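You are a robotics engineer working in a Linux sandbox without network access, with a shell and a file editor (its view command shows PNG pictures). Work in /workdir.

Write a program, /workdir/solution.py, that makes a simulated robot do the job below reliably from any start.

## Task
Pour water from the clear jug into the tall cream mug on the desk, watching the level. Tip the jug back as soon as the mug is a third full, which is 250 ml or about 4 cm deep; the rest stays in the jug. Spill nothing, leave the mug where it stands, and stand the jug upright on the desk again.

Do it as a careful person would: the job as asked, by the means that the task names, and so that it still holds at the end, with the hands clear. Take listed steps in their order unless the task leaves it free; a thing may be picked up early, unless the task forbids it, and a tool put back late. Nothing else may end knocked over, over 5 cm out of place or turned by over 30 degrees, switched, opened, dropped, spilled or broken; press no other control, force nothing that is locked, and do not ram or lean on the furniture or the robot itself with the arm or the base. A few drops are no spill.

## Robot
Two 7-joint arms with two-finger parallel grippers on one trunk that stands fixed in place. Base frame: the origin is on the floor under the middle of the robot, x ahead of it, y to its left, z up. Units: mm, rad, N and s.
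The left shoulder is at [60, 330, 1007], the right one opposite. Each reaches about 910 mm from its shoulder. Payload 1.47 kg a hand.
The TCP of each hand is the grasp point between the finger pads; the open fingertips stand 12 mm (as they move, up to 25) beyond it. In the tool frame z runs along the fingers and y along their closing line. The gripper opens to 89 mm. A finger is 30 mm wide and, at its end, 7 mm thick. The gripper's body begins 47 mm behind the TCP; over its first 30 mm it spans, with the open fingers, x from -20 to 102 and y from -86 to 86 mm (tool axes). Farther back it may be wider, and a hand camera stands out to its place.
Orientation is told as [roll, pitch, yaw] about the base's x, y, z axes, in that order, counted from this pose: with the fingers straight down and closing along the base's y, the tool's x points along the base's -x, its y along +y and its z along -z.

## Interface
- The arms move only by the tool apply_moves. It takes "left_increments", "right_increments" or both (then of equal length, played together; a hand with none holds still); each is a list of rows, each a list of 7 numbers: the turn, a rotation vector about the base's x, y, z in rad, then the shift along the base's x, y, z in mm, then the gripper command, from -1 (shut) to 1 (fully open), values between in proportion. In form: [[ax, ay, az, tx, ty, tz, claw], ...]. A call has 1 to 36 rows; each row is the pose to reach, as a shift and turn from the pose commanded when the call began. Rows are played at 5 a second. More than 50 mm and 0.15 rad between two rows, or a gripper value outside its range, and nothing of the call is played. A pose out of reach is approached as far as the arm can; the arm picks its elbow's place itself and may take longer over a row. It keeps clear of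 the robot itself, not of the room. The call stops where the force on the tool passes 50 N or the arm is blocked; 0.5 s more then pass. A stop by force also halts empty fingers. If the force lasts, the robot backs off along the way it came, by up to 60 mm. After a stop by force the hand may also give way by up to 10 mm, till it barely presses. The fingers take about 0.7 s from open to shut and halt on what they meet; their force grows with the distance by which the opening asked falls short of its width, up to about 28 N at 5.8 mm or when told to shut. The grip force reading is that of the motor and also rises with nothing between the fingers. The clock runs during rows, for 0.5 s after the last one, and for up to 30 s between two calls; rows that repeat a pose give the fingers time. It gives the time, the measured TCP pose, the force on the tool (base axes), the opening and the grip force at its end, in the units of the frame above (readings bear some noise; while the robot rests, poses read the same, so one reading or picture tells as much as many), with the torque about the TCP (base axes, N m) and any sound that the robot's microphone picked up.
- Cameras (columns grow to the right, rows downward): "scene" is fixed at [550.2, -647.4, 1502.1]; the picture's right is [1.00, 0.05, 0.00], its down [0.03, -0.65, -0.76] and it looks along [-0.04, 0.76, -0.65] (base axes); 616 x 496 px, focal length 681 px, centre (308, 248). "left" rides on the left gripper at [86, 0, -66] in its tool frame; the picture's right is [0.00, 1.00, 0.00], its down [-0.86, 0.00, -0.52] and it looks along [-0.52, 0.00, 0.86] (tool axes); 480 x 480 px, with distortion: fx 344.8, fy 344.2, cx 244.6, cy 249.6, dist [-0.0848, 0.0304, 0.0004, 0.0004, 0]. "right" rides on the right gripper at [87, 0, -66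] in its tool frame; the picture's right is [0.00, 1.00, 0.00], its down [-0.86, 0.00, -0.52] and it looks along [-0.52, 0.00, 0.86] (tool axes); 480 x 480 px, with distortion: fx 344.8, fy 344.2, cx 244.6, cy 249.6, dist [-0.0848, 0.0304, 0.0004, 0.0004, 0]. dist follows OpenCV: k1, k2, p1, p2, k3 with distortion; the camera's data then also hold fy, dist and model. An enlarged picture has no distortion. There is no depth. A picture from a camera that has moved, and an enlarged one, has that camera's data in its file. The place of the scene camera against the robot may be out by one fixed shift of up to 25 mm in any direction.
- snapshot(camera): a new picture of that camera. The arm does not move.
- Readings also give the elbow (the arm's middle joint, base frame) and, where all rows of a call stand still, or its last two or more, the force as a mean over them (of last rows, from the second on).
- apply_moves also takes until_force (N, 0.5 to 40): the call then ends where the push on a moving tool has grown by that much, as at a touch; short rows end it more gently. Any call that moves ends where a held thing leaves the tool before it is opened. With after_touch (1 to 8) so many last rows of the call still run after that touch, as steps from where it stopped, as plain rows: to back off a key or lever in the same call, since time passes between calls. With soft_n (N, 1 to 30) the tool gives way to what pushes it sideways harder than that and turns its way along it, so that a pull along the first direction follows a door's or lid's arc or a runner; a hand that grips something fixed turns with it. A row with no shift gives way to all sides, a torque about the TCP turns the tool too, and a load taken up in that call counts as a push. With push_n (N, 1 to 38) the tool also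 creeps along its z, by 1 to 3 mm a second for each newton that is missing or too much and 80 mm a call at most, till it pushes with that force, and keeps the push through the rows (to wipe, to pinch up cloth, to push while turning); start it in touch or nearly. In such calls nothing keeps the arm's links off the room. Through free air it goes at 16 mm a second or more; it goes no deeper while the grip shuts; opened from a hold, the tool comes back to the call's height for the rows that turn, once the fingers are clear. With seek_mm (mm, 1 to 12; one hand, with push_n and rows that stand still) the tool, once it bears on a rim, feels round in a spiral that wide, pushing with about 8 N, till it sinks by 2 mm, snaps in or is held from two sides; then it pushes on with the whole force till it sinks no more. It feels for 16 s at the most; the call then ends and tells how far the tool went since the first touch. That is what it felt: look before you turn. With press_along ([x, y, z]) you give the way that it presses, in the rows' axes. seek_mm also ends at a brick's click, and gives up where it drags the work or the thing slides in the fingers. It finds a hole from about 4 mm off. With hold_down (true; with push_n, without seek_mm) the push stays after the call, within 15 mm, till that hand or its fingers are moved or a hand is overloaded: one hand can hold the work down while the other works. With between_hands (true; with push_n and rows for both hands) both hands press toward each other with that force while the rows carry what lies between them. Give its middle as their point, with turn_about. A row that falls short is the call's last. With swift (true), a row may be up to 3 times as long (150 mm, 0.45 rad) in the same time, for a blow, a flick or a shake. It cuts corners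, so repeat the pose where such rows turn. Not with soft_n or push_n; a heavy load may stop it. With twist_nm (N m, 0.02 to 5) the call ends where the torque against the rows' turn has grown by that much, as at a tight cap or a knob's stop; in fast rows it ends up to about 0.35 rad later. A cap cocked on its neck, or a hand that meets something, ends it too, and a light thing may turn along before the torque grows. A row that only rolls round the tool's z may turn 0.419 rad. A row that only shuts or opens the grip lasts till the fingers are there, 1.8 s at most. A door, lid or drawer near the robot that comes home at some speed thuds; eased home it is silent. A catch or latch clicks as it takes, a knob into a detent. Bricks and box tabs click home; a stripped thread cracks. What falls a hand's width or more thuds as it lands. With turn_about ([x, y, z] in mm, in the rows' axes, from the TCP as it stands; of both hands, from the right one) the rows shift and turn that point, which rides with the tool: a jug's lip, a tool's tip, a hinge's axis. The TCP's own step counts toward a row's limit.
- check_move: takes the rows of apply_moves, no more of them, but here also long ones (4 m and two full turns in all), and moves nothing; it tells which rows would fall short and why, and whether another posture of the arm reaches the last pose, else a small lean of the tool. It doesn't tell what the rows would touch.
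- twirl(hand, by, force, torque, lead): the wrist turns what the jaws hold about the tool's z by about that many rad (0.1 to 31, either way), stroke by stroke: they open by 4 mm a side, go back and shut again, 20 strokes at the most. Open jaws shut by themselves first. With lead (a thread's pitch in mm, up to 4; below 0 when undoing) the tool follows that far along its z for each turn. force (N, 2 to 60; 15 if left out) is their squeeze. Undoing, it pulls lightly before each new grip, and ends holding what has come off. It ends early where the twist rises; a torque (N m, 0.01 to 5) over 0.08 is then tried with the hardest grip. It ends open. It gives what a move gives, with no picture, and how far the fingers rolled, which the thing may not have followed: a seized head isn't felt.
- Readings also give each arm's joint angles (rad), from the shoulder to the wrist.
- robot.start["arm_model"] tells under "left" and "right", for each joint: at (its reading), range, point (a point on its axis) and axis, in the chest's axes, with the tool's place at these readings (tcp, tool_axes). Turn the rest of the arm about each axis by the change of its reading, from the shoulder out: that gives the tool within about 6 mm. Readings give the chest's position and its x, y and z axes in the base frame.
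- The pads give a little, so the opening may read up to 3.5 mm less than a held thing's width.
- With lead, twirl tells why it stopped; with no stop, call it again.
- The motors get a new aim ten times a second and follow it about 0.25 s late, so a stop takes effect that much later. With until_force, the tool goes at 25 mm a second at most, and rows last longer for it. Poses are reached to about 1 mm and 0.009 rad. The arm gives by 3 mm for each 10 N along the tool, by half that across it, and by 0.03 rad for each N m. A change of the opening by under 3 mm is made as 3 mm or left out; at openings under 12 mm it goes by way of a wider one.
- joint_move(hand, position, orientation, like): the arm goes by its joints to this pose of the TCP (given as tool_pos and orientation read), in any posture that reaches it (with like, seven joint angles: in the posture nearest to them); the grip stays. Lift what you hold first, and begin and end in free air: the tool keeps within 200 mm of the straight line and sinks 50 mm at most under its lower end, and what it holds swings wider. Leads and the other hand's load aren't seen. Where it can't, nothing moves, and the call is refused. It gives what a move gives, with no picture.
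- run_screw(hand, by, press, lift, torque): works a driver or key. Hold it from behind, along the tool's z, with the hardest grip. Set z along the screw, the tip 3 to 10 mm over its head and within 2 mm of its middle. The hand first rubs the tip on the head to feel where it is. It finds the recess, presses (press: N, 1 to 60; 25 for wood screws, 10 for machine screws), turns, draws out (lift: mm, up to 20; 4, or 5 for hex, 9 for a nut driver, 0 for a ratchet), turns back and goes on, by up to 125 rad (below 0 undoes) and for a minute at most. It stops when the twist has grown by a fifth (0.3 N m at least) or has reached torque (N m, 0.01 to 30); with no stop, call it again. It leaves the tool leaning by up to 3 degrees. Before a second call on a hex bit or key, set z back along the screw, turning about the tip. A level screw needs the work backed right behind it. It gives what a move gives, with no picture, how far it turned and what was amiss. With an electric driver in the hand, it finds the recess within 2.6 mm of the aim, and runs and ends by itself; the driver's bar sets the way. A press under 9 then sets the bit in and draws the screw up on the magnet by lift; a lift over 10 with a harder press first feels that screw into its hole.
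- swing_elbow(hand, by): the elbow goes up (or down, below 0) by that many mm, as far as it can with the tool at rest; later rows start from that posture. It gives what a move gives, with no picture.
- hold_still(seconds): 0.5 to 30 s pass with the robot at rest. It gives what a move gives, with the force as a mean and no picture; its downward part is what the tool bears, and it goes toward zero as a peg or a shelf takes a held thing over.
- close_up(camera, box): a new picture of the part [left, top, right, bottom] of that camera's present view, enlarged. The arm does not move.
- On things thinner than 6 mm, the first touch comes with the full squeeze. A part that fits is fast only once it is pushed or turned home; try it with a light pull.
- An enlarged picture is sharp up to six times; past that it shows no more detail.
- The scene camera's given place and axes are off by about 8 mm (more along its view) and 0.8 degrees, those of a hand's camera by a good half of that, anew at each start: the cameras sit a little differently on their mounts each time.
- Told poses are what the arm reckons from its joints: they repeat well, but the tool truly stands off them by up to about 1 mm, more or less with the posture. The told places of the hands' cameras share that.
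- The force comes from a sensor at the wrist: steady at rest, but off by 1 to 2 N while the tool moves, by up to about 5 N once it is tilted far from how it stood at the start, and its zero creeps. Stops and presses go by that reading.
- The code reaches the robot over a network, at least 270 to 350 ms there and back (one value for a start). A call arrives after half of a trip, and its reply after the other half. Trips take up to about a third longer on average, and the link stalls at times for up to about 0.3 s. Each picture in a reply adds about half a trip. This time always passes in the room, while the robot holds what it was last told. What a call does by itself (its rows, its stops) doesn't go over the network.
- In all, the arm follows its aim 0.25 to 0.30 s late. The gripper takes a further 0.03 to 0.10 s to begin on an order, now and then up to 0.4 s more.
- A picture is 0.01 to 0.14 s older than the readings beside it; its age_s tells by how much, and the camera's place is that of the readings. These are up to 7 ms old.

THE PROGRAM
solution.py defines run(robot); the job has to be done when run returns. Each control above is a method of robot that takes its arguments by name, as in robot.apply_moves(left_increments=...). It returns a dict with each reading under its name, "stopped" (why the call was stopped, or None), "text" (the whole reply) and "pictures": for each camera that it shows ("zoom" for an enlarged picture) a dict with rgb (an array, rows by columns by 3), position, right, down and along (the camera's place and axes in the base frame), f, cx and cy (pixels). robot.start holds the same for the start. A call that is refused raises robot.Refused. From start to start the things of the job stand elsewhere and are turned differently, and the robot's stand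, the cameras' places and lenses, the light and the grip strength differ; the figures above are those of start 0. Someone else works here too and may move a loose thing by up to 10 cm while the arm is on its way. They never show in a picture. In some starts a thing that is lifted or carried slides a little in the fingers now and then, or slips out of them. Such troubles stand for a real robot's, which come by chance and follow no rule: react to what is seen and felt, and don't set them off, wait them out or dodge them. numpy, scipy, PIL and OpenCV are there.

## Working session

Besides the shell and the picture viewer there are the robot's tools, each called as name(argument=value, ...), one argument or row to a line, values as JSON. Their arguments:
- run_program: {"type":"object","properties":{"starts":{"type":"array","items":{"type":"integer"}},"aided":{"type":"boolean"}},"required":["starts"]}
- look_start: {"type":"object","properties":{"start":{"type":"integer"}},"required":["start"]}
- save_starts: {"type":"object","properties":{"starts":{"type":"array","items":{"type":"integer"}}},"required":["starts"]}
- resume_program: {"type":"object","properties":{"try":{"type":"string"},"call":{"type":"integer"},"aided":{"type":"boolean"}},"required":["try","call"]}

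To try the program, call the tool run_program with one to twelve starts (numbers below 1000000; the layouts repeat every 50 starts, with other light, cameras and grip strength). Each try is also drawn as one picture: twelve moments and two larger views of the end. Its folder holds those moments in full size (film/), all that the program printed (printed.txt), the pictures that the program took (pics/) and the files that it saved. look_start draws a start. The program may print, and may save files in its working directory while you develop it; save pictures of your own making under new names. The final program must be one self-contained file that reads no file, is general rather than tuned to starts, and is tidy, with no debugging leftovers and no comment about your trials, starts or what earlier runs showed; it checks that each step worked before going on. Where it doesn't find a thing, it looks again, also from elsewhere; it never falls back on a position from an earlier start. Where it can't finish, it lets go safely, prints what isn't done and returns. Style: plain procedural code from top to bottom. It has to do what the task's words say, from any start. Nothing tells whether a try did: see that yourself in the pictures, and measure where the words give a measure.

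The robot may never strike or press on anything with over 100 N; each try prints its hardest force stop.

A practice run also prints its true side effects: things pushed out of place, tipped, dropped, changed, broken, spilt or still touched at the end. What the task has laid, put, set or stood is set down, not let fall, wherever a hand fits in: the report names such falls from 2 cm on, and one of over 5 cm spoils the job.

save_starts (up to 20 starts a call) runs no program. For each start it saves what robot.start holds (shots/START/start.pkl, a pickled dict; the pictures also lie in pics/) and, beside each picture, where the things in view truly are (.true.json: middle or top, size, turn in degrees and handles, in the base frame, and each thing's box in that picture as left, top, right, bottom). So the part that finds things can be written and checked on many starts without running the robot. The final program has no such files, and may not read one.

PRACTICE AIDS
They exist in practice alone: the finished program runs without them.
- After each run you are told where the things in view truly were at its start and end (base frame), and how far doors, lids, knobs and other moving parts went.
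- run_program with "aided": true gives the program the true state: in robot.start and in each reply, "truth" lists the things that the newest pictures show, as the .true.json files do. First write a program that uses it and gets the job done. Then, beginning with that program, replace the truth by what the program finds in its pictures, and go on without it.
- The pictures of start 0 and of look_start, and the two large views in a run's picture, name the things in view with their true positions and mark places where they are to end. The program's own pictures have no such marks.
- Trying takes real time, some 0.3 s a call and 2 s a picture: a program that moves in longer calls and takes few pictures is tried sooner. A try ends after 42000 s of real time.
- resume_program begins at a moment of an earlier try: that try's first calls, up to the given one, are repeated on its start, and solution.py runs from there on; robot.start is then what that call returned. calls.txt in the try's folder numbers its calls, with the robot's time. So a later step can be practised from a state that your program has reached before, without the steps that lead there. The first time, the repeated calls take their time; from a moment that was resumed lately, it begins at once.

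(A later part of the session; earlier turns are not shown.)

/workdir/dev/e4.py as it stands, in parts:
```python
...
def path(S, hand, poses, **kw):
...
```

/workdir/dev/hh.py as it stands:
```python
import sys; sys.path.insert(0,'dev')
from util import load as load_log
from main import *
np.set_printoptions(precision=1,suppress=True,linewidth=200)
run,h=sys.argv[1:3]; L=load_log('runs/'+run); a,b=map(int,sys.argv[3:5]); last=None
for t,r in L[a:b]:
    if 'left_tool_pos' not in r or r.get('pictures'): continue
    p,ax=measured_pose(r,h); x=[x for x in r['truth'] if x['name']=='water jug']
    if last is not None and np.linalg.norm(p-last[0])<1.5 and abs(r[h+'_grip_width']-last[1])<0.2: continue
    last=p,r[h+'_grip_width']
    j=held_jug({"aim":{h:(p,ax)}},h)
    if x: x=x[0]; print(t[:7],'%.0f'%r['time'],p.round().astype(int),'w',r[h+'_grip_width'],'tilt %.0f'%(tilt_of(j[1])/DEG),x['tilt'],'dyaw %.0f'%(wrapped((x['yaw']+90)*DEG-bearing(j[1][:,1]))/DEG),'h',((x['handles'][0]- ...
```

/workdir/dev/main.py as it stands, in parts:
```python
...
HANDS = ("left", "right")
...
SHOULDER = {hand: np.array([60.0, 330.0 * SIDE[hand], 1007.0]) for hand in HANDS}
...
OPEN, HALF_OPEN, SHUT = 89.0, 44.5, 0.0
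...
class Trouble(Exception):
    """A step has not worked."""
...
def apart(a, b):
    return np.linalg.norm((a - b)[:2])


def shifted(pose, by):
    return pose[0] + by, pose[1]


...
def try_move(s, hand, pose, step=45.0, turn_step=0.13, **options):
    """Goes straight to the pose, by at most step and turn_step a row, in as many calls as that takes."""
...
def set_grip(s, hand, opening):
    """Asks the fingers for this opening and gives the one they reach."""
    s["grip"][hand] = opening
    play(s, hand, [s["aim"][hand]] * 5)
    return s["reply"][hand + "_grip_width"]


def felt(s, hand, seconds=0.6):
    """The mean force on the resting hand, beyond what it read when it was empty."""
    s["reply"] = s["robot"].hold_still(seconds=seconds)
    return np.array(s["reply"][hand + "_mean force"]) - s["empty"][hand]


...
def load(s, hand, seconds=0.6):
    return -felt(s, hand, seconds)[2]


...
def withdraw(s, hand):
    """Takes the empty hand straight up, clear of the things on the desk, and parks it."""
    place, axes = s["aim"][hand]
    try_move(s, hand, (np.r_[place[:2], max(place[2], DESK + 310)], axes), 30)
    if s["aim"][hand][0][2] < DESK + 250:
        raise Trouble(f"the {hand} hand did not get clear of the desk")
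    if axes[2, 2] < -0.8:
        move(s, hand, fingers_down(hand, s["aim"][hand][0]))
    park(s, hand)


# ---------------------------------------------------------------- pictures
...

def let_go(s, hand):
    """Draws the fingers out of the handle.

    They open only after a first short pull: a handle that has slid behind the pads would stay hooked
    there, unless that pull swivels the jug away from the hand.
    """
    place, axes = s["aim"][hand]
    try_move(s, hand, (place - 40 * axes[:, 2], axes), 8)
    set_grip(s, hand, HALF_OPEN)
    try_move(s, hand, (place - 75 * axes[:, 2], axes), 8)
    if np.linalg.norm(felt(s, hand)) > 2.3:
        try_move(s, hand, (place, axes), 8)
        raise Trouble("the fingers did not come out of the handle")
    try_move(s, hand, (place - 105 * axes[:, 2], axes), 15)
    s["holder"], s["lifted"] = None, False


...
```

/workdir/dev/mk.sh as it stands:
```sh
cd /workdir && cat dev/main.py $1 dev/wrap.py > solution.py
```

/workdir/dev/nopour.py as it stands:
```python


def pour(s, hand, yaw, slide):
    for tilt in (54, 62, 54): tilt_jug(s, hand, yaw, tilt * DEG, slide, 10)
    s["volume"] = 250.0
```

```bash
cd /workdir && python dev/hh.py 038_start177 left 262 294; echo; python dev/hh.py 038_start179 right 128 142; echo; python dev/hh.py 038_start173 left 172 186
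```

```text
262_put 494 [ 719  568 1115] w 18.5 tilt 48 44 dyaw 0 h [ -7  -1 -13] c [-33  80 -11] F [-0.1, -0.6, -11.4] M [2 1 3]
263_put 502 [ 687   92 1115] w 16.8 tilt 48 45 dyaw 3 h [ -7  -1 -21] c [-35  80 -17] F [0.4, -0.7, -11.4] M [2 1 2]
264_put 504 [688 100 989] w 16.8 tilt 40 37 dyaw 2 h [ -6  -1 -20] c [-35  79 -17] F [0.1, -0.8, -11.1] M [2 1 4]
265_put 510 [688 100 954] w 16.8 tilt 40 37 dyaw 2 h [ -6  -1 -20] c [-35  79 -17] F [0.5, -1.0, -11.4] M [3 1 4]
266_put 513 [688 100 944] w 16.8 tilt 40 37 dyaw 2 h [ -6   0 -20] c [-34  80 -17] F [0.3, -0.4, -8.3] M [2 1 4]
268_put 516 [691 125 938] w 16.8 tilt 33 30 dyaw 2 h [ -6   0 -21] c [-34  79 -17] F [0.4, -1.2, -6.7] M [2 1 1]
270_put 519 [695 148 928] w 16.8 tilt 26 23 dyaw 3 h [ -6  -1 -21] c [-35  79 -17] F [0.3, -0.9, -5.8] M [2 1 2]
272_put 522 [698 171 915] w 16.8 tilt 19 16 dyaw 2 h [ -6  -1 -21] c [-35  79 -16] F [0.2, -1.1, -4.9] M [2 1 0]
274_put 526 [701 191 900] w 16.8 tilt 12 9 dyaw 4 h [ -6  -1 -20] c [-34  79 -15] F [-0.1, -2.5, -6.1] M [ 1  1 -1]
276_put 529 [704 206 888] w 16.8 tilt 7 4 dyaw 3 h [ -6  -1 -21] c [-34  79 -14] F [0.3, -1.0, -4.5] M [ 1  1 -1]
277_put 531 [703 207 889] w 24.5 tilt 7 0 dyaw 7 h [-16  -1 -22] c [-40  80 -12] F [-2.0, 2.2, 1.6] M [-2  0 -1]
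278_put 534 [707 222 872] w 25.2 tilt 0 3 dyaw 7 h [ -4   8 -25] c [-32  87 -13] F [0.4, -3.3, 1.1] M [ 2  0 -1]
279_put 537 [667 228 874] w 24.8 tilt 0 4 dyaw 36 h [ -6   7 -22] c [-29  72  28] F [2.1, -3.4, -1.0] M [2 1 0]
280_put 539 [668 229 875] w 45.1 tilt 0 0 dyaw 41 h [ -3  15 -22] c [-31  74  33] F [2.8, -2.9, 0.6] M [ 2  1 -1]
281_put 541 [633 235 877] w 45.1 tilt 0 4 dyaw 57 h [-10  14 -20] c [-29  57  52] F [3.2, -2.9, -1.3] M [2 1 0]
283_put 546 [706 226 872] w 45.5 tilt 0 0 dyaw 33 h [  0  -9 -33] c [-29  57  13] F [-1.5, 2.1, 0.4] M [1 0 0]
284_put 549 [707 227 873] w 5.6 tilt -0 0 dyaw 35 h [ -1  -1 -36] c [-30  63  13] F [-1.3, 3.7, 0.9] M [-1 -1 -2]
285_put 551 [707 227 872] w 14.0 tilt -0 0 dyaw 36 h [ -1  -1 -35] c [-30  62  13] F [0.5, -0.8, -0.4] M [1 0 0]
287_put 555 [668 228 875] w 14.3 tilt 0 1 dyaw 52 h [ -3   0 -23] c [-30  50  42] F [3.1, -3.3, -1.5] M [2 1 0]
288_put 558 [668 227 874] w 44.4 tilt 0 0 dyaw 52 h [ -2   1 -22] c [-29  49  43] F [0.1, -0.5, -0.3] M [1 0 0]
289_put 560 [632 235 877] w 44.4 tilt 0 0 dyaw 51 h [-2  3 15] c [-30  51  79] F [0.5, -0.8, -0.5] M [1 1 0]
291_put 563 [602 239 879] w 44.4 tilt 0 0 dyaw 51 h [-2  3 45] c [-30  51 110] F [0.6, -0.7, -0.4] M [1 0 0]
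292_sta 566 [ 602  239 1049] w 44.4 tilt 0 0 dyaw 51 h [-172   -5   56] c [-199   43  121] F [0.3, -0.7, -0.6] M [1 1 0]
293_sta 569 [ 559  228 1291] w 44.4 tilt 3 0 dyaw 54 h [-223  -18  362] c [-195   28  428] F [1.0, -0.4, 0.0] M [ 0 -1  0]

128_put 260 [692  20 930] w 15.6 tilt 26 25 dyaw 3 h [-4  1  1] c [-35 -78  -1] F [1.1, -0.4, -0.6] M [-2  0 -1]
129_put 262 [708   4 918] w 15.6 tilt 19 18 dyaw 2 h [-4  1  2] c [-36 -77   1] F [0.8, 0.3, -2.8] M [-2  0  0]
131_put 266 [722 -13 903] w 15.6 tilt 11 11 dyaw 2 h [-3  1  1] c [-35 -78   1] F [-0.3, 1.6, -5.0] M [-2  1  1]
133_put 269 [731 -24 892] w 15.6 tilt 6 6 dyaw 2 h [-4  1  1] c [-35 -77   1] F [1.0, 1.3, -3.7] M [-3  2  1]
134_put 271 [731 -25 892] w 23.6 tilt 7 0 dyaw 1 h [-18   5   2] c [-42 -77   2] F [0.5, -1.8, -0.2] M [-1  0  0]
135_put 274 [742 -37 875] w 23.6 tilt -0 3 dyaw 1 h [-4 -3  1] c [-33 -84   1] F [-2.0, 2.1, 2.6] M [-1  0  1]
136_put 277 [712 -62 875] w 23.6 tilt -0 2 dyaw -31 h [-3 -1  3] c [-30 -70  46] F [-0.5, 4.4, -1.3] M [-1  0  0]
137_put 279 [713 -64 875] w 44.8 tilt -0 0 dyaw -31 h [-1 -7  5] c [-31 -73  50] F [-0.1, 0.7, -0.3] M [-1  0  0]
138_put 282 [686 -86 877] w 44.8 tilt -0 0 dyaw -31 h [ 0 -6 40] c [-30 -73  85] F [-0.1, 0.6, -0.2] M [-1  0  0]
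140_put 286 [ 664 -107  880] w 44.8 tilt -0 0 dyaw -31 h [-1 -7 71] c [-30 -73 115] F [-0.5, 0.4, -0.6] M [-1  1  0]
141_sta 288 [ 664 -107 1049] w 44.8 tilt -0 0 dyaw -31 h [-170    2   83] c [-199  -64  127] F [-0.6, 0.8, -0.5] M [-1  0  0]

172_put 334 [642 521 931] w 15.7 tilt 26 26 dyaw -2 h [-3 -2  0] c [-36  77   0] F [0.7, 2.6, 1.7] M [0 1 1]
173_put 336 [648 542 920] w 15.7 tilt 19 19 dyaw -2 h [-3 -2  1] c [-36  77   1] F [0.2, 0.3, -3.0] M [ 0  2 -1]
175_put 339 [653 563 906] w 15.7 tilt 12 12 dyaw -1 h [-3 -2  1] c [-36  78   1] F [0.1, 0.4, -1.8] M [ 0  0 -1]
177_put 342 [657 578 893] w 15.7 tilt 6 6 dyaw -1 h [-3 -1  0] c [-36  77   1] F [0.8, 0.8, -2.3] M [ 0  1 -1]
178_put 344 [656 578 894] w 23.5 tilt 7 0 dyaw -0 h [-20  -5   1] c [-43  77   3] F [-0.2, 2.8, -0.2] M [0 1 0]
179_put 347 [661 594 875] w 23.5 tilt -0 3 dyaw 0 h [-5  3  0] c [-34  83   2] F [-0.9, -1.8, 3.1] M [ 0  0 -1]
180_put 350 [623 603 875] w 23.5 tilt -0 3 dyaw 30 h [-4  1  3] c [-30  71  47] F [1.2, -3.0, -0.4] M [0 1 0]
181_put 352 [622 605 876] w 44.8 tilt -0 0 dyaw 31 h [-2  8  7] c [-32  75  51] F [-0.1, 0.4, 0.2] M [-1  0  0]
182_put 355 [588 613 878] w 44.8 tilt -0 0 dyaw 31 h [-2  8 42] c [-32  75  86] F [0.3, 0.5, -0.1] M [-1  1  0]
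184_put 358 [560 621 880] w 44.8 tilt -0 0 dyaw 31 h [-2  8 71] c [-32  76 115] F [0.1, 0.1, -0.2] M [0 1 0]
185_sta 361 [ 560  621 1050] w 44.8 tilt -0 0 dyaw 31 h [-170   -2   84] c [-200   65  128] F [-0.4, 0.3, 0.0] M [0 0 0]
```

```bash
cd /workdir && cp dev/main.py dev/main_v7.py && python - <<'EOF'
p='dev/main.py'
t=open(p).read()
def rep(a,b):
    global t
    assert t.count(a)==1,a
    t=t.replace(a,b)
rep('''def let_go(s, hand):
''','''def give_way(s, hand):
    """Shifts the loose fingers along their closing line until neither of them presses on the handle."""
    for _ in range(4):
        place, axes = s["aim"][hand]
        push = felt(s, hand) @ axes[:, 1]
        if abs(push) < 1.5:
            return
        try_move(s, hand, (place + 4 * np.sign(push) * axes[:, 1], axes), 4)


def let_go(s, hand):
''')
rep('''    place, axes = s["aim"][hand]
    try_move(s, hand, (place - 40 * axes[:, 2], axes), 8)
    set_grip(s, hand, HALF_OPEN)
    try_move(s, hand, (place - 75 * axes[:, 2], axes), 8)
    if np.linalg.norm(felt(s, hand)) > 2.3:
        try_move(s, hand, (place, axes), 8)
        raise Trouble("the fingers did not come out of the handle")
    try_move(s, hand, (place - 105 * axes[:, 2], axes), 15)
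''','''    give_way(s, hand)
    start = s["aim"][hand]
    back = -start[1][:, 2]
    try_move(s, hand, shifted(start, 40 * back), 8)
    set_grip(s, hand, HALF_OPEN)
    give_way(s, hand)
    try_move(s, hand, shifted(s["aim"][hand], 35 * back), 8)
    if np.linalg.norm(felt(s, hand)) > 2.3:
        try_move(s, hand, start, 8)
        raise Trouble("the fingers did not come out of the handle")
    try_move(s, hand, shifted(s["aim"][hand], 30 * back), 15)
''')
open(p,'w').write(t)
EOF
sh dev/mk.sh "dev/nopour.py" && python -c "import solution"
```

```text
(no output)
```

run_program(
  starts=[74,57,68,163,165,177,158,175,179,173,64,66],
  aided=true,
)

```text
start 74: the program ran to its end; ended at 304 s after 194 calls; force stops 0; side effects: none; picture: runs/039_start74/film.png
truly, at the start (base frame, mm): water jug middle [608.0, -174.0, 845.0], turned 131.0 degrees; mug middle [598.0, 254.0, 808.0], turned -5.0 degrees
truly, at the end (base frame, mm): water jug middle [646.0, -109.0, 845.0], turned 76.0 degrees; mug middle [598.0, 254.0, 808.0], turned -5.0 degrees
truly, parts that move: tablet power button slides from 0 (shut) to 1 (open) mm: -0 at the start, -0 to -0 on the way, -0 at the end; audio interface gain knob turns from 0 (shut) to 270 (open) degrees: 0 at the start, 0 to 0 on the way, 0 at the end; audio interface phantom switch turns from 0 (shut) to 50 (open) degrees: -0 at the start, -0 to -0 on the way, -0 at the end; audio interface monitor knob turns from 0 (shut) to 270 (open) degrees: 135 at the start, 135 to 135 on the way, 135 at the end; little desk lamp power button slides from 0 (shut) to 3 (open) mm: -0 at the start, -0 to -0 on the way, -0 at the end; far screen power button slides from 0 (shut) to 2 (open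) mm: -0 at the start, -0 to -0 on the way, -0 at the end
44 survey   jug err [-2.   1.4] 0.1
120 shift_jug   by right to [ 618. -203.] 56
165 take_handle True  left
206 pour   t 196.9 tilt 54.0 about 0 w 15.5 (True, array([-14.3,   3.2,   3.1]), None)
284 put_back   jug err [3.4 6.7] -14.2 w 6.8 h [-10.   1. -29.]
304 look_again  
Done: the mug holds about 250 ml and the jug stands on the desk.

start 57: the program ran to its end; ended at 299 s after 190 calls; force stops 0; side effects: none; picture: runs/039_start57/film.png
truly, at the start (base frame, mm): water jug middle [682.0, -277.0, 845.0], turned 83.0 degrees; mug middle [709.0, 178.0, 808.0], turned 123.0 degrees
truly, at the end (base frame, mm): water jug middle [687.0, -132.0, 845.0], turned 92.0 degrees; mug middle [709.0, 178.0, 808.0], turned 123.0 degrees
truly, parts that move: tablet power button slides from 0 (shut) to 1 (open) mm: -0 at the start, -0 to -0 on the way, -0 at the end; audio interface phantom switch turns from 0 (shut) to 50 (open) degrees: -0 at the start, -0 to -0 on the way, -0 at the end; audio interface gain knob turns from 0 (shut) to 270 (open) degrees: 0 at the start, 0 to 0 on the way, 0 at the end; audio interface monitor knob turns from 0 (shut) to 270 (open) degrees: 135 at the start, 135 to 135 on the way, 135 at the end; little desk lamp power button slides from 0 (shut) to 3 (open) mm: -0 at the start, -0 to -0 on the way, -0 at the end; far screen power button slides from 0 (shut) to 2 (open) mm: -0 at the start, -0 to -0 on the way, -0 at the end
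45 survey   jug err [-1.5  3.2] -0.2
124 shift_jug   by right to [ 662. -214.] 58
169 take_handle True  left
208 pour   t 199.0 tilt 54.0 about 0 w 15.6 (True, array([-17.8,   5. ,   2.2]), None)
280 put_back   jug err [-0.9 -5.5] -30.2 w 17.7 h [ -4.  -1. -16.]
299 look_again  
Done: the mug holds about 250 ml and the jug stands on the desk.

start 68: the program ran to its end; ended at 287 s after 169 calls; force stops 0; side effects: none; picture: runs/039_start68/film.png
truly, at the start (base frame, mm): water jug middle [715.0, -304.0, 845.0], turned -6.0 degrees; mug middle [745.0, 302.0, 808.0], turned 79.0 degrees
truly, at the end (base frame, mm): water jug middle [614.0, 50.0, 845.0], turned 89.0 degrees; mug middle [745.0, 302.0, 808.0], turned 79.0 degrees
truly, parts that move: tablet power button slides from 0 (shut) to 1 (open) mm: -0 at the start, -0 to -0 on the way, -0 at the end; little desk lamp power button slides from 0 (shut) to 3 (open) mm: -0 at the start, -0 to -0 on the way, -0 at the end; audio interface monitor knob turns from 0 (shut) to 270 (open) degrees: 135 at the start, 135 to 135 on the way, 135 at the end; audio interface phantom switch turns from 0 (shut) to 50 (open) degrees: -0 at the start, -0 to -0 on the way, -0 at the end; audio interface gain knob turns from 0 (shut) to 270 (open) degrees: 0 at the start, 0 to 0 on the way, 0 at the end; far screen power button slides from 0 (shut) to 2 (open) mm: -0 at the start, -0 to -0 on the way, -0 at the end
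44 survey   jug err [ 1.2 -0.3] -0.5
117 shift_jug   by right to [ 639. -239.] 55
159 take_handle True  left
201 pour   t 192.2 tilt 54.0 about 0 w 17.6 (True, array([-17.8,  -4.3,   3.6]), None)
268 put_back   jug err [ 25.5 -12.5] -17.9 w 6.4 h [ -6.  -1. -30.]
287 look_again  
Done: the mug holds about 250 ml and the jug stands on the desk.

start 163: the program ran to its end; ended at 375 s after 225 calls; force stops 0; side effects: none; picture: runs/039_start163/film.png
truly, at the start (base frame, mm): water jug middle [630.0, -39.0, 845.0], turned -97.0 degrees; mug middle [822.0, 303.0, 808.0], turned -41.0 degrees
truly, at the end (base frame, mm): water jug middle [645.0, 125.0, 845.0], turned 73.0 degrees; mug middle [822.0, 303.0, 808.0], turned -41.0 degrees
truly, parts that move: little desk lamp power button slides from 0 (shut) to 3 (open) mm: -0 at the start, -0 to -0 on the way, -0 at the end; tablet power button slides from 0 (shut) to 1 (open) mm: -0 at the start, -0 to -0 on the way, -0 at the end; audio interface phantom switch turns from 0 (shut) to 50 (open) degrees: -0 at the start, -0 to -0 on the way, -0 at the end; audio interface gain knob turns from 0 (shut) to 270 (open) degrees: 0 at the start, 0 to 0 on the way, 0 at the end; far screen power button slides from 0 (shut) to 2 (open) mm: -0 at the start, -0 to -0 on the way, -0 at the end
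46 survey   jug err [-0.3 -2.7] -1.0
124 shift_jug   by right to [616. -20.] -53
197 shift_jug   by right to [616. -20.] 48
240 take_handle True  left
281 pour   t 271.1 tilt 54.0 about 0 w 15.1 (True, array([-15.7, -11.5,   0.2]), None)
Putting the jug back, since the handle has slid off the pads.
354 put_back   jug err [3.7 5.3] -14.2 w 4.4 h [ -8.   1. -32.]
374 look_again  
Done: the mug holds about 250 ml and the jug stands on the desk.

start 165: the program ran to its end; ended at 314 s after 194 calls; force stops 0; side effects: none; picture: runs/039_start165/film.png
truly, at the start (base frame, mm): water jug middle [645.0, -64.0, 845.0], turned 46.0 degrees; mug middle [588.0, 259.0, 808.0], turned -76.0 degrees
truly, at the end (base frame, mm): water jug middle [626.0, -73.0, 845.0], turned 74.0 degrees; mug middle [588.0, 259.0, 808.0], turned -76.0 degrees
truly, parts that move: tablet power button slides from 0 (shut) to 1 (open) mm: -0 at the start, -0 to -0 on the way, -0 at the end; audio interface phantom switch turns from 0 (shut) to 50 (open) degrees: -0 at the start, -0 to -0 on the way, -0 at the end; little desk lamp power button slides from 0 (shut) to 3 (open) mm: -0 at the start, -0 to -0 on the way, -0 at the end; audio interface monitor knob turns from 0 (shut) to 270 (open) degrees: 135 at the start, 135 to 135 on the way, 135 at the end; audio interface gain knob turns from 0 (shut) to 270 (open) degrees: 0 at the start, 0 to 0 on the way, 0 at the end; far screen power button slides from 0 (shut) to 2 (open) mm: -0 at the start, -0 to -0 on the way, -0 at the end
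46 survey   jug err [0.5 0.7] -0.4
128 shift_jug   by right to [637. -95.] 64
174 take_handle True  left
217 pour   t 206.7 tilt 54.0 about 0 w 15.2 (True, array([-11.2,  -2.4,   5. ]), None)
294 put_back   jug err [8.4 3.9] -10.6 w 4.8 h [ -9.   0. -32.]
314 look_again  
Done: the mug holds about 250 ml and the jug stands on the desk.

start 177: the program ran to its end; ended at 394 s after 232 calls; force stops 0; side effects: none; picture: runs/039_start177/film.png
truly, at the start (base frame, mm): water jug middle [701.0, -12.0, 845.0], turned -94.0 degrees; mug middle [787.0, 385.0, 808.0], turned 15.0 degrees
truly, at the end (base frame, mm): water jug middle [679.0, 148.0, 845.0], turned 115.0 degrees; mug middle [787.0, 385.0, 808.0], turned 15.0 degrees
truly, parts that move: little desk lamp power button slides from 0 (shut) to 3 (open) mm: -0 at the start, -0 to -0 on the way, -0 at the end; tablet power button slides from 0 (shut) to 1 (open) mm: -0 at the start, -0 to -0 on the way, -0 at the end; audio interface gain knob turns from 0 (shut) to 270 (open) degrees: 0 at the start, 0 to 0 on the way, 0 at the end; audio interface phantom switch turns from 0 (shut) to 50 (open) degrees: -0 at the start, -0 to -0 on the way, -0 at the end; far screen power button slides from 0 (shut) to 2 (open) mm: -0 at the start, -0 to -0 on the way, -0 at the end
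46 survey   jug err [-0.8 -3.7] 0.2
121 shift_jug   by left lean to [616.  18.] -49
216 shift_jug   by left lean to [616.  18.] 51
259 take_handle True  left
301 pour   t 291.4 tilt 54.0 about 0 w 17.1 (True, array([-19. ,  -6.7,  -1.4]), None)
372 put_back   jug err [ 0.8 -6. ] -33.6 w 16.4 h [ -3.  -1. -21.]
393 look_again  
Done: the mug holds about 250 ml and the jug stands on the desk.

start 158: the program ran to its end; ended at 310 s after 196 calls; force stops 0; side effects: none; picture: runs/039_start158/film.png
truly, at the start (base frame, mm): water jug middle [627.0, -152.0, 845.0], turned -67.0 degrees; mug middle [653.0, 281.0, 808.0], turned 171.0 degrees
truly, at the end (base frame, mm): water jug middle [664.0, -21.0, 845.0], turned 84.0 degrees; mug middle [653.0, 281.0, 808.0], turned 171.0 degrees
truly, parts that move: tablet power button slides from 0 (shut) to 1 (open) mm: -0 at the start, -0 to -0 on the way, -0 at the end; audio interface gain knob turns from 0 (shut) to 270 (open) degrees: 0 at the start, 0 to 0 on the way, 0 at the end; audio interface phantom switch turns from 0 (shut) to 50 (open) degrees: -0 at the start, -0 to -0 on the way, -0 at the end; audio interface monitor knob turns from 0 (shut) to 270 (open) degrees: 135 at the start, 135 to 135 on the way, 135 at the end; little desk lamp power button slides from 0 (shut) to 3 (open) mm: -0 at the start, -0 to -0 on the way, -0 at the end; far screen power button slides from 0 (shut) to 2 (open) mm: -0 at the start, -0 to -0 on the way, -0 at the end
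45 survey   jug err [ 1.2 -2.1] -0.7
130 shift_jug   by right to [ 612. -118.] 41
176 take_handle True  left
216 pour   t 206.5 tilt 54.0 about 0 w 16.4 (True, array([-20.6,   1.7,   1.9]), None)
290 put_back   jug err [0.8 4.4] -15.8 w 4.7 h [ -8.  -0. -31.]
310 look_again  
Done: the mug holds about 250 ml and the jug stands on the desk.

start 175: the program ran to its end; ended at 292 s after 171 calls; force stops 0; side effects: none; picture: runs/039_start175/film.png
truly, at the start (base frame, mm): water jug middle [742.0, -148.0, 845.0], turned 97.0 degrees; mug middle [841.0, 256.0, 808.0], turned -146.0 degrees
truly, at the end (base frame, mm): water jug middle [683.0, 465.0, 845.0], turned 93.0 degrees; mug middle [841.0, 256.0, 808.0], turned -146.0 degrees
truly, parts that move: little desk lamp power button slides from 0 (shut) to 3 (open) mm: -0 at the start, -0 to -0 on the way, -0 at the end; audio interface gain knob turns from 0 (shut) to 270 (open) degrees: 0 at the start, 0 to 0 on the way, 0 at the end; audio interface phantom switch turns from 0 (shut) to 50 (open) degrees: -0 at the start, -0 to -0 on the way, -0 at the end; audio interface monitor knob turns from 0 (shut) to 270 (open) degrees: 135 at the start, 135 to 135 on the way, 135 at the end; far screen power button slides from 0 (shut) to 2 (open) mm: -0 at the start, -0 to -0 on the way, -0 at the end
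46 survey   jug err [-1.8  2.9] 0.3
122 shift_jug   by right lean to [ 712. -163.] 63
165 take_handle True  left
207 pour   t 197.7 tilt 54.0 about 0 w 15.6 (True, array([-13.6,  -2.9,   3.9]), None)
268 put_back   jug err [ 2.6 -1.5] -3.3 w 15.1 h [-2. -1. -9.]
292 look_again  
Done: the mug holds about 250 ml and the jug stands on the desk.

start 179: the program ran to its end; ended at 206 s after 116 calls; force stops 0; side effects: none; picture: runs/039_start179/film.png
truly, at the start (base frame, mm): water jug middle [641.0, -263.0, 845.0], turned -51.0 degrees; mug middle [610.0, 299.0, 808.0], turned -145.0 degrees
truly, at the end (base frame, mm): water jug middle [690.0, 23.0, 845.0], turned -47.0 degrees; mug middle [610.0, 299.0, 808.0], turned -145.0 degrees
truly, parts that move: tablet power button slides from 0 (shut) to 1 (open) mm: -0 at the start, -0 to -0 on the way, -0 at the end; audio interface monitor knob turns from 0 (shut) to 270 (open) degrees: 135 at the start, 135 to 135 on the way, 135 at the end; audio interface phantom switch turns from 0 (shut) to 50 (open) degrees: -0 at the start, -0 to -0 on the way, -0 at the end; audio interface gain knob turns from 0 (shut) to 270 (open) degrees: 0 at the start, 0 to 0 on the way, 0 at the end; near screen power button slides from 0 (shut) to 2 (open) mm: -0 at the start, -0 to -0 on the way, -0 at the end
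46 survey   jug err [ 1.2 -2.2] -0.3
82 take_handle True  right
119 pour   t 109.6 tilt 54.0 about 0 w 15.6 (True, array([-5.8, -6.2,  2.5]), None)
   ! start 54 stopped in row 7 (right hand): the arm was blocked; the commanded pose is now the measured []
Putting the jug back, since the right hand did not get through (stopped in row 7 (right hand): the arm was blocked; the commanded pose is now the measured one).
185 put_back   jug err [0.1 0.6] -1.6 w 15.6 h [-2.  1.  2.]
206 look_again  
Done: the mug holds about 250 ml and the jug stands on the desk.

start 173: the program ran to its end; ended at 293 s after 168 calls; force stops 0; side effects: none; picture: runs/039_start173/film.png
truly, at the start (base frame, mm): water jug middle [617.0, -29.0, 845.0], turned -52.0 degrees; mug middle [781.0, 296.0, 808.0], turned 19.0 degrees
truly, at the end (base frame, mm): water jug middle [643.0, 516.0, 845.0], turned 77.0 degrees; mug middle [781.0, 296.0, 808.0], turned 19.0 degrees
truly, parts that move: tablet power button slides from 0 (shut) to 1 (open) mm: -0 at the start, -0 to -0 on the way, -0 at the end; little desk lamp power button slides from 0 (shut) to 3 (open) mm: -0 at the start, -0 to -0 on the way, -0 at the end; audio interface gain knob turns from 0 (shut) to 270 (open) degrees: 0 at the start, 0 to 0 on the way, 0 at the end; audio interface phantom switch turns from 0 (shut) to 50 (open) degrees: -0 at the start, -0 to -0 on the way, -0 at the end; far screen power button slides from 0 (shut) to 2 (open) mm: -0 at the start, -0 to -0 on the way, -0 at the end; audio interface monitor knob turns from 0 (shut) to 270 (open) degrees: 135 at the start, 135 to 135 on the way, 135 at the end
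46 survey   jug err [ 1.  -1.3] -0.6
127 shift_jug   by right to [610.  -9.] 48
168 take_handle True  left
207 pour   t 197.7 tilt 54.0 about 0 w 15.7 (True, array([-10.6,  -1.2,   3.1]), None)
270 put_back   jug err [-2.   0.8] -1.4 w 15.7 h [-3. -1.  1.]
293 look_again  
Done: the mug holds about 250 ml and the jug stands on the desk.

start 64: the program ran to its end; ended at 304 s after 196 calls; force stops 0; side effects: none; picture: runs/039_start64/film.png
truly, at the start (base frame, mm): water jug middle [595.0, -33.0, 845.0], turned 109.0 degrees; mug middle [703.0, 272.0, 808.0], turned 1.0 degrees
truly, at the end (base frame, mm): water jug middle [664.0, -30.0, 845.0], turned 82.0 degrees; mug middle [703.0, 272.0, 808.0], turned 1.0 degrees
truly, parts that move: tablet power button slides from 0 (shut) to 1 (open) mm: -0 at the start, -0 to -0 on the way, -0 at the end; little desk lamp power button slides from 0 (shut) to 3 (open) mm: -0 at the start, -0 to -0 on the way, -0 at the end; audio interface gain knob turns from 0 (shut) to 270 (open) degrees: 0 at the start, 0 to 0 on the way, 0 at the end; far screen power button slides from 0 (shut) to 2 (open) mm: -0 at the start, -0 to -0 on the way, -0 at the end; audio interface phantom switch turns from 0 (shut) to 50 (open) degrees: -0 at the start, -0 to -0 on the way, -0 at the end; audio interface monitor knob turns from 0 (shut) to 270 (open) degrees: 135 at the start, 135 to 135 on the way, 135 at the end
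44 survey   jug err [0.1 1.8] -0.3
124 shift_jug   by right to [612. -51.] 65
168 take_handle True  left
208 pour   t 198.9 tilt 54.0 about 0 w 16.4 (True, array([-12.9,   0.5,   2.4]), None)
284 put_back   jug err [1.7 5.2] -14.3 w 4.0 h [ -7.   1. -32.]
304 look_again  
Done: the mug holds about 250 ml and the jug stands on the desk.

start 66: the program ran to its end; ended at 432 s after 345 calls; force stops 0; side effects: none; picture: runs/039_start66/film.png
truly, at the start (base frame, mm): water jug middle [643.0, -228.0, 845.0], turned -78.0 degrees; mug middle [627.0, 12.0, 808.0], turned 171.0 degrees
truly, at the end (base frame, mm): water jug middle [693.0, -300.0, 845.0], turned -61.0 degrees; mug middle [627.0, 12.0, 808.0], turned 171.0 degrees
truly, parts that move: audio interface gain knob turns from 0 (shut) to 270 (open) degrees: 0 at the start, 0 to 0 on the way, 0 at the end; audio interface phantom switch turns from 0 (shut) to 50 (open) degrees: -0 at the start, -0 to -0 on the way, -0 at the end; tablet power button slides from 0 (shut) to 1 (open) mm: -0 at the start, -0 to -0 on the way, -0 at the end; audio interface monitor knob turns from 0 (shut) to 270 (open) degrees: 135 at the start, 135 to 135 on the way, 135 at the end; near screen power button slides from 0 (shut) to 2 (open) mm: -0 at the start, -0 to -0 on the way, -0 at the end
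46 survey   jug err [-0.7 -1.8] -0.6
106 shift_jug   by right to [ 637. -251.] -52
164 shift_jug   by right to [ 637. -251.] -52
259 shift_jug   by right to [ 637. -251.] -52
314 take_handle True  right
346 pour   t 336.9 tilt 54.0 about 0 w 15.5 (True, array([-7. , -3.8,  1.2]), None)
409 put_back   jug err [6.8 0.8] 5.9 w 18.1 h [ -2.   1. -15.]
432 look_again  
Done: the mug holds about 250 ml and the jug stands on the desk.
```

```bash
cd /workdir && python - <<'EOF'
import pickle
L=pickle.load(open('runs/039_start179/log.pkl','rb'))
for n,r in L[46:58]:
    if 'time' in r: print(n, r.get('time'), 'R',r.get('right_tool_pos'), r.get('right_joint angles'), r.get('right_elbow'), r['right_ft_force'],'| L',r['left_tool_pos'],r['left_elbow'],r['left_ft_force'])
print(L[53][1]['text'][:700])
m=pickle.load(open('shots/0/start.pkl','rb'))['arm_model']['right']
print([j['range'] for j in m['joints']] if 'joints' in m else m)
EOF
```

```text
046_start 106.0 R [740.1, 166.9, 1115.7] [0.539, 0.894, 0.124, 1.216, -0.115, -0.524, -0.782] [281.1, -189.9, 1149.9] [-0.3, 1.0, -13.8] | L [381.2, 318.8, 1192.3] [-209.2, 351.2, 1133.0] [0.1, 0.5, 0.0]
048_start 109.6 R [736.1, 173.8, 1024.6] [0.595, 1.058, 0.049, 1.194, -0.093, -0.672, -0.862] [290.9, -170.9, 1105.0] [-0.3, 0.6, -14.3] | L [381.5, 318.8, 1192.1] [-207.9, 351.0, 1133.9] [0.0, 0.4, -0.1]
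050_pour 113.3 R [741.8, 179.2, 1004.6] [0.599, 1.133, 0.049, 1.112, -0.093, -0.665, -0.862] [296.2, -166.0, 1083.9] [-0.3, 0.4, -13.8] | L [381.5, 318.9, 1192.1] [-207.9, 351.0, 1133.9] [0.1, 0.3, -0.1]
051_pour 116.2 R [732.9, 190.4, 1014.0] [0.66, 1.112, -0.028, 1.124, -0.042, -0.661, -0.969] [286.9, -156.0, 1089.9] [-0.7, 0.0, -13.7] | L [381.5, 318.9, 1192.0] [-207.9, 351.0, 1133.9] [-0.2, 0.3, 0.1]
052_pour 119.2 R [741.4, 179.5, 1004.4] [0.6, 1.129, 0.042, 1.117, -0.091, -0.663, -0.862] [295.9, -165.8, 1084.8] [-0.3, 0.6, -14.0] | L [381.5, 318.9, 1192.1] [-207.9, 351.0, 1133.9] [-0.3, 0.3, 0.1]
053_start 122.2 R [752.8, 176.6, 1020.1] [0.56, 1.044, 0.093, 1.141, -0.122, -0.485, -0.756] [294.2, -177.0, 1108.9] [-1.1, 1.2, -16.4] | L [381.5, 318.8, 1192.1] [-207.9, 351.0, 1133.9] [0.0, 0.3, 0.1]
054_put_back 123.7 R [751.9, 175.9, 962.1] [0.56, 1.115, 0.093, 1.14, -0.12, -0.492, -0.757] [299.8, -174.0, 1089.0] [-0.5, 0.8, -13.6] | L [381.5, 318.9, 1192.0] [-207.9, 351.0, 1133.9] [-0.1, 0.3, 0.1]
055_put_back 125.8 R [750.0, 174.9, 968.8] [0.56, 1.101, 0.086, 1.155, -0.136, -0.51, -0.731] [298.8, -175.0, 1093.1] [-0.5, 0.9, -12.1] | L [381.3, 318.8, 1192.2] [-207.9, 351.0, 1133.9] [-0.4, 0.3, 0.2]
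056_put_back 128.2 R [749.7, 174.8, 964.1] [0.565, 1.107, 0.077, 1.157, -0.129, -0.515, -0.738] [299.1, -174.0, 1090.9] [-0.2, 0.7, -13.7] | L [559.4, 227.0, 1291.2] [16.0, 339.0, 1301.1] [0.0, 0.1, 0.4]
057_put_back 129.3 R [749.4, 174.9, 964.3] [0.565, 1.105, 0.077, 1.159, -0.129, -0.515, -0.738] [299.0, -173.9, 1092.1] [-0.1, 0.8, -13.7] | L [558.9, 227.0, 1290.7] [14.8, 339.0, 1300.8] [0.1, 0.0, 0.1]
time: 122.2
left_tool_pos: [381.5, 318.8, 1192.1]
left_orientation: [-0.007, 1.101, 3.103]
left_ft_force: [0.0, 0.3, 0.1]
left_moment: [0.0, -0.03, -0.05]
left_grip_width: 88.7
left_finger_force: 0.0
left_joint angles: [0.073, -1.307, -0.026, 2.806, -0.084, 0.543, 0.061]
left_elbow: [-207.9, 351.0, 1133.9]
right_tool_pos: [752.8, 176.6, 1020.1]
right_orientation: [1.393, 0.787, -1.024]
right_ft_force: [-1.1, 1.2, -16.4]
right_moment: [0.0, -0.44, -0.2]
right_grip_width: 15.6
right_finger_force: 27.8
right_joint angles: [0.56, 1.044, 0.093, 1.141, -0.122, -0.485, -0.756]
right_elbow: [294.2, -177.0, 1108.9]
right joints allow a turn about the tool's z of: [6.283, -5.236]
chest position: [0.2,
{'at': [1.18264, -0.69639, -0.47351, 2.12232, -0.29688, 1.65492, -2.36265], 'range': [[-3.05433, 3.05433], [-2.02458, 2.05949], [-3.05433, 3.05433], [-0.05236, 3.15905], [-3.05433, 3.05433], [-1.65806, 3.10669], [-3.05433, 3.05433]], 'point': [[60.0, -330.0, 0.0], [60.0, -330.0, 0.0], [-11.2, -504.0, 224.8], [24.6, -479.9, 254.7], [278.3, -259.8, 357.4], [278.3, -259.8, 357.4], [332.1, -206.2, 260.5]], 'axis': [[0.0, 0.0, 1.0], [-0.9256, 0.3785, 0.0], [-0.2428, -0.5938, 0.7671], [-0.6914, 0.6606, 0.2925], [0.7068, 0.7024, 0.0843], [-0.7049, 0.7093, 0.0011], [-0.0005, 0.001, -1.0]], 'slides': [False, False, False, False, False, False, False], 'tcp': [332.0, -206.0, 110.7], 'tool_axes':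 [[-1.0, -0.0033, 0.0005], [-0.0033, 1.0, 0.001], [-0.0005, 0.001, -1.0]]}
```

View /workdir/runs/039_start179/film.png

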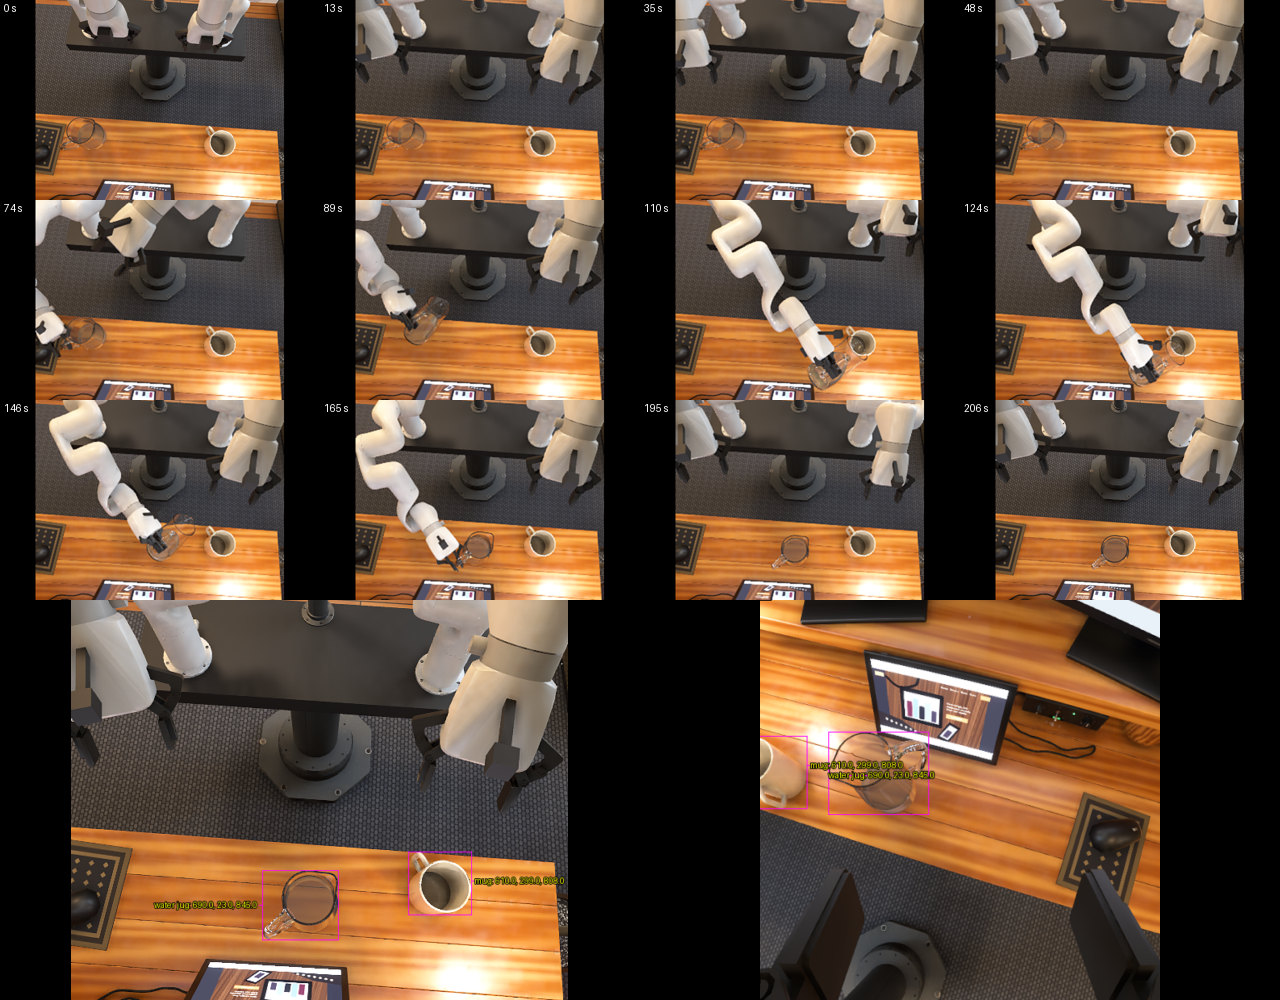

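```bash
cd /workdir && python - <<'EOF'
import pickle
L=pickle.load(open('runs/039_start179/log.pkl','rb'))
skip=('time','left_','right_','chest','right joints','left joints')
for n,r in L[52:64]:
    if 'time' not in r: continue
    j=[t for t in r['truth'] if t['name']=='water jug']
    print(n,r['time'],r['right_tool_pos'],r['right_orientation'],r['right_joint angles'],r['right_ft_force'],j and (j[0]['centre'],j[0]['tilt']))
    print('    ',[l[:260] for l in r['text'].split('\n') if not l.startswith(skip) and 'truth' not in l[:12] and l][:5])
EOF
grep -n -E " 1(1[6-9]|2[0-9]|3[0-9])\.[0-9]" runs/039_start179/calls.txt | cut -c1-150 | head -20; grep -l "arm was blocked" runs/0[2-3]*/printed.txt
```

```text
052_pour 119.2 [741.4, 179.5, 1004.4] [1.557, 0.676, -0.904] [0.6, 1.129, 0.042, 1.117, -0.091, -0.663, -0.862] [-0.3, 0.6, -14.0] ([728.0, 195.0, 922.0], 54)
     []
053_start 122.2 [752.8, 176.6, 1020.1] [1.393, 0.787, -1.024] [0.56, 1.044, 0.093, 1.141, -0.122, -0.485, -0.756] [-1.1, 1.2, -16.4] ([726.0, 194.0, 940.0], 47)
     ['stops so far: 1', 'stopped in row 7 (right hand): the arm was blocked; the commanded pose is now the measured one']
054_put_back 123.7 [751.9, 175.9, 962.1] [1.304, 0.784, -1.086] [0.56, 1.115, 0.093, 1.14, -0.12, -0.492, -0.757] [-0.5, 0.8, -13.6] ([726.0, 194.0, 883.0], 47)
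     ['stops so far: 1']
055_put_back 125.8 [750.0, 174.9, 968.8] [1.323, 0.792, -1.07] [0.56, 1.101, 0.086, 1.155, -0.136, -0.51, -0.731] [-0.5, 0.9, -12.1] ([726.0, 196.0, 890.0], 47)
     ['stops so far: 2', 'stopped in row 6 (right hand): the arm was blocked; the commanded pose is now the measured one']
056_put_back 128.2 [749.7, 174.8, 964.1] [1.32, 0.786, -1.073] [0.565, 1.107, 0.077, 1.157, -0.129, -0.515, -0.738] [-0.2, 0.7, -13.7] ([726.0, 196.0, 885.0], 47)
     ['stops so far: 2']
057_put_back 129.3 [749.4, 174.9, 964.3] [1.32, 0.786, -1.073] [0.565, 1.105, 0.077, 1.159, -0.129, -0.515, -0.738] [-0.1, 0.8, -13.7] ([726.0, 196.0, 885.0], 47)
     ['stops so far: 2']
058_put_back 134.1 [741.1, 169.3, 1099.9] [1.546, 0.78, -0.908] [0.564, 0.92, 0.07, 1.206, -0.141, -0.538, -0.728] [-0.6, 0.7, -14.8] ([728.0, 197.0, 1020.0], 48)
     ['stops so far: 2']
059_put_back 137.8 [654.0, 63.5, 1110.7] [1.567, 0.778, -0.854] [0.417, 0.496, 0.084, 1.918, -0.304, -0.853, -0.632] [-0.2, 0.7, -14.2] ([640.0, 90.0, 1031.0], 49)
     ['stops so far: 2']
060_put_back 140.7 [659.7, 56.8, 984.7] [1.574, 0.922, -0.847] [0.396, 0.792, 0.108, 1.873, -0.283, -1.091, -0.595] [-0.1, 0.5, -13.9] ([635.0, 88.0, 909.0], 41)
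     ['stops so far: 2']
061_put_back 146.1 [659.1, 56.7, 949.9] [1.567, 0.921, -0.852] [0.401, 0.878, 0.103, 1.841, -0.279, -1.14, -0.613] [-0.2, 0.7, -14.0] ([632.0, 86.0, 875.0], 40)
     ['stops so far: 2']
062_put_back 149.0 [660.1, 57.0, 944.1] [1.576, 0.925, -0.845] [0.401, 0.901, 0.105, 1.824, -0.279, -1.15, -0.613] [-0.4, 0.8, -9.5] ([633.0, 86.0, 869.0], 40)
     ['stops so far: 2', "stopped in row 10 (right hand): the force on the tool changed by as much as was asked; the commanded pose now lies on the row's line, as far along as the tool got"]
063_put_back 150.4 [660.2, 57.0, 944.1] [1.576, 0.925, -0.846] [0.401, 0.901, 0.105, 1.826, -0.279, -1.148, -0.613] [-0.4, 0.9, -9.9] ([633.0, 86.0, 869.0], 40)
     ['stops so far: 2']
69:69 116.2 s apply_moves
70:70 119.2 s apply_moves
71:71 122.2 s apply_moves
72:72 123.7 s hold_still
73:73 125.8 s apply_moves
74:74 128.2 s joint_move
75:75 129.3 s apply_moves
76:76 129.7 s check_move
77:77 130.1 s check_move
78:78 130.5 s check_move
79:79 130.9 s check_move
80:80 134.1 s apply_moves
81:81 137.8 s apply_moves
runs/039_start179/printed.txt
```

```bash
cd /workdir && python - <<'EOF'
import pickle,glob,sys
sys.path.insert(0,'dev')
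from main import *
np.set_printoptions(precision=2,suppress=True,linewidth=200)
for run,a,b in (('039_start179',95,123),('038_start179',95,172)):
    L=pickle.load(open(f'runs/{run}/log.pkl','rb')); print(run)
    k=0
    for n,r in L:
        if 'time' in r and a<r['time']<b:
            k+=1
            if 'pour' in n and run[:3]=='038' and k%3: continue
            p=np.array(r['right_tool_pos']); print(' ',n,r['time'],p,'reach %.0f'%apart(p,SHOULDER['right']),r['right_orientation'],r['right_joint angles'][:4],r['right_ft_force'][2])
out=[]
for f in sorted(glob.glob('runs/03[0-9]_*/log.pkl')):
    try: L=pickle.load(open(f,'rb'))
    except Exception: continue
    best=(0,)
    for n,r in L:
        if 'time' not in r: continue
        for h in HANDS:
            if r[h+'_grip_width']<20 and r[h+'_ft_force'][2]<-8:
                p=np.array(r[h+'_tool_pos']); d=apart(p,SHOULDER[h]); e=apart(np.array(r[h+'_elbow']),SHOULDER[h])
                if d>best[0]: best=(round(d),round(e),r[h+'_ft_force'][2],n)
    out.append((best,f[5:-8]))
out.sort(reverse=True)
for o in out[:22]: print(o)
print([o[0][0] for o in out[22:]])
EOF
```

```text
039_start179
  044_start 95.5 [ 595.6 -207.8 1114.6] reach 549 [1.571, 0.782, -0.896] [-0.133, 0.201, -0.031, 2.33] -13.9
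  045_start 103.0 [ 740.5  166.4 1115.7] reach 842 [1.557, 0.785, -0.904] [0.538, 0.895, 0.126, 1.215] -13.9
  046_start 106.0 [ 740.1  166.9 1115.7] reach 842 [1.557, 0.785, -0.904] [0.539, 0.894, 0.124, 1.216] -13.8
  048_start 109.6 [ 736.1  173.8 1024.6] reach 843 [1.561, 0.679, -0.9] [0.595, 1.058, 0.049, 1.194] -14.3
  050_pour 113.3 [ 741.8  179.2 1004.6] reach 851 [1.56, 0.679, -0.902] [0.599, 1.133, 0.049, 1.112] -13.8
  051_pour 116.2 [ 732.9  190.4 1014. ] reach 851 [1.566, 0.543, -0.901] [0.66, 1.112, -0.028, 1.124] -13.7
  052_pour 119.2 [ 741.4  179.5 1004.4] reach 851 [1.557, 0.676, -0.904] [0.6, 1.129, 0.042, 1.117] -14.0
  053_start 122.2 [ 752.8  176.6 1020.1] reach 858 [1.393, 0.787, -1.024] [0.56, 1.044, 0.093, 1.141] -16.4
038_start179
  044_start 97.0 [ 595.9 -207.2 1114.2] reach 550 [1.573, 0.786, -0.888] [-0.133, 0.206, -0.031, 2.327] -13.9
  045_start 104.5 [ 740.7  166.3 1115.6] reach 842 [1.557, 0.787, -0.909] [0.546, 0.894, 0.117, 1.216] -13.9
  046_start 107.5 [ 740.6  166.4 1115.6] reach 842 [1.558, 0.787, -0.909] [0.546, 0.894, 0.115, 1.216] -14.2
  048_start 110.4 [ 735.7  172.5 1025.8] reach 842 [1.555, 0.684, -0.909] [0.599, 1.045, 0.044, 1.21] -14.0
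  051_pour 117.8 [ 742.   180.3 1006.1] reach 852 [1.555, 0.681, -0.909] [0.606, 1.129, 0.04, 1.112] -14.0
  055_pour 126.3 [ 723.6  201.1 1018.7] reach 850 [1.561, 0.435, -0.902] [0.717, 1.096, -0.096, 1.138] -14.0
  061_pour 135.1 [ 711.1  214.1 1034.6] reach 849 [1.564, 0.286, -0.9] [0.792, 1.065, -0.182, 1.162] -13.7
  067_pour 144.7 [ 704.7  222.6 1043.8] reach 849 [1.566, 0.211, -0.899] [0.831, 1.054, -0.227, 1.161] -12.0
  071_pour 151.7 [ 741.8  177.7 1005.3] reach 850 [1.568, 0.677, -0.897] [0.604, 1.133, 0.03, 1.115] -12.1
  074_start 158.5 [ 746.8  170.8 1114.5] reach 850 [1.566, 0.785, -0.897] [0.552, 0.934, 0.096, 1.15] -12.3
  075_start 160.8 [ 747.5  170.3 1114.8] reach 850 [1.566, 0.785, -0.897] [0.552, 0.935, 0.098, 1.147] -12.1
  076_start 161.9 [ 747.3  170.8 1114.7] reach 850 [1.566, 0.785, -0.897] [0.552, 0.935, 0.098, 1.147] -12.0
  077_start 163.5 [ 741.3  165.7 1115.3] reach 843 [1.566, 0.784, -0.904] [0.56, 0.899, 0.082, 1.21] -12.2
  078_start 166.4 [ 740.7  166.5 1114.8] reach 843 [1.564, 0.787, -0.906] [0.564, 0.897, 0.079, 1.211] -11.8
  080_start 169.1 [ 735.2  173.  1025. ] reach 842 [1.562, 0.686, -0.9] [0.585, 1.051, 0.068, 1.204] -12.0
((858, 280, -16.4, '053_start'), '039_start179')
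((852, 287, -14.1, '050_pour'), '038_start179')
((850, 286, -12.7, '051_pour'), '035_start79')
((841, 279, -11.0, '067_pour'), '036_start129')
((837, 296, -16.6, '113_start'), '037_start169')
((837, 293, -12.9, '090_start'), '036_start118')
((835, 292, -15.4, '120_start'), '031_start68')
((834, 269, -15.0, '092_start'), '039_start68')
((822, 289, -13.0, '091_start'), '031_start69')
((821, 270, -13.2, '092_start'), '038_start175')
((821, 263, -13.7, '094_start'), '039_start175')
((820, 268, -13.6, '094_start'), '035_start75')
((819, 257, -11.1, '094_start'), '036_start107')
((813, 257, -13.1, '150_start'), '035_start57')
((811, 256, -12.8, '092_start'), '039_start57')
((811, 252, -14.8, '128_start'), '035_start68')
((810, 285, -12.9, '120_start'), '030_start57')
((806, 240, -12.2, '044_start'), '031_start70')
((805, 247, -14.1, '092_start'), '030_start2')
((804, 247, -13.5, '092_start'), '036_start103')
((793, 286, -9.5, '139_put_back'), '035_start78')
((781, 228, -12.6, '094_start'), '035_start51')
[780, 780, 778, 771, 769, 762, 758, 758, 756, 756, 750, 750, 749, 747, 746, 746, 740, 739, 721, 720, 717, 717, 717, 715, 714, 711, 709, 709, 708, 706, 705, 704, 703, 700, 698, 695, 694, 694, 692, 692, 692, 691, 688, 687, 681, 668, 668, 649, 645, 0, 0]
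```

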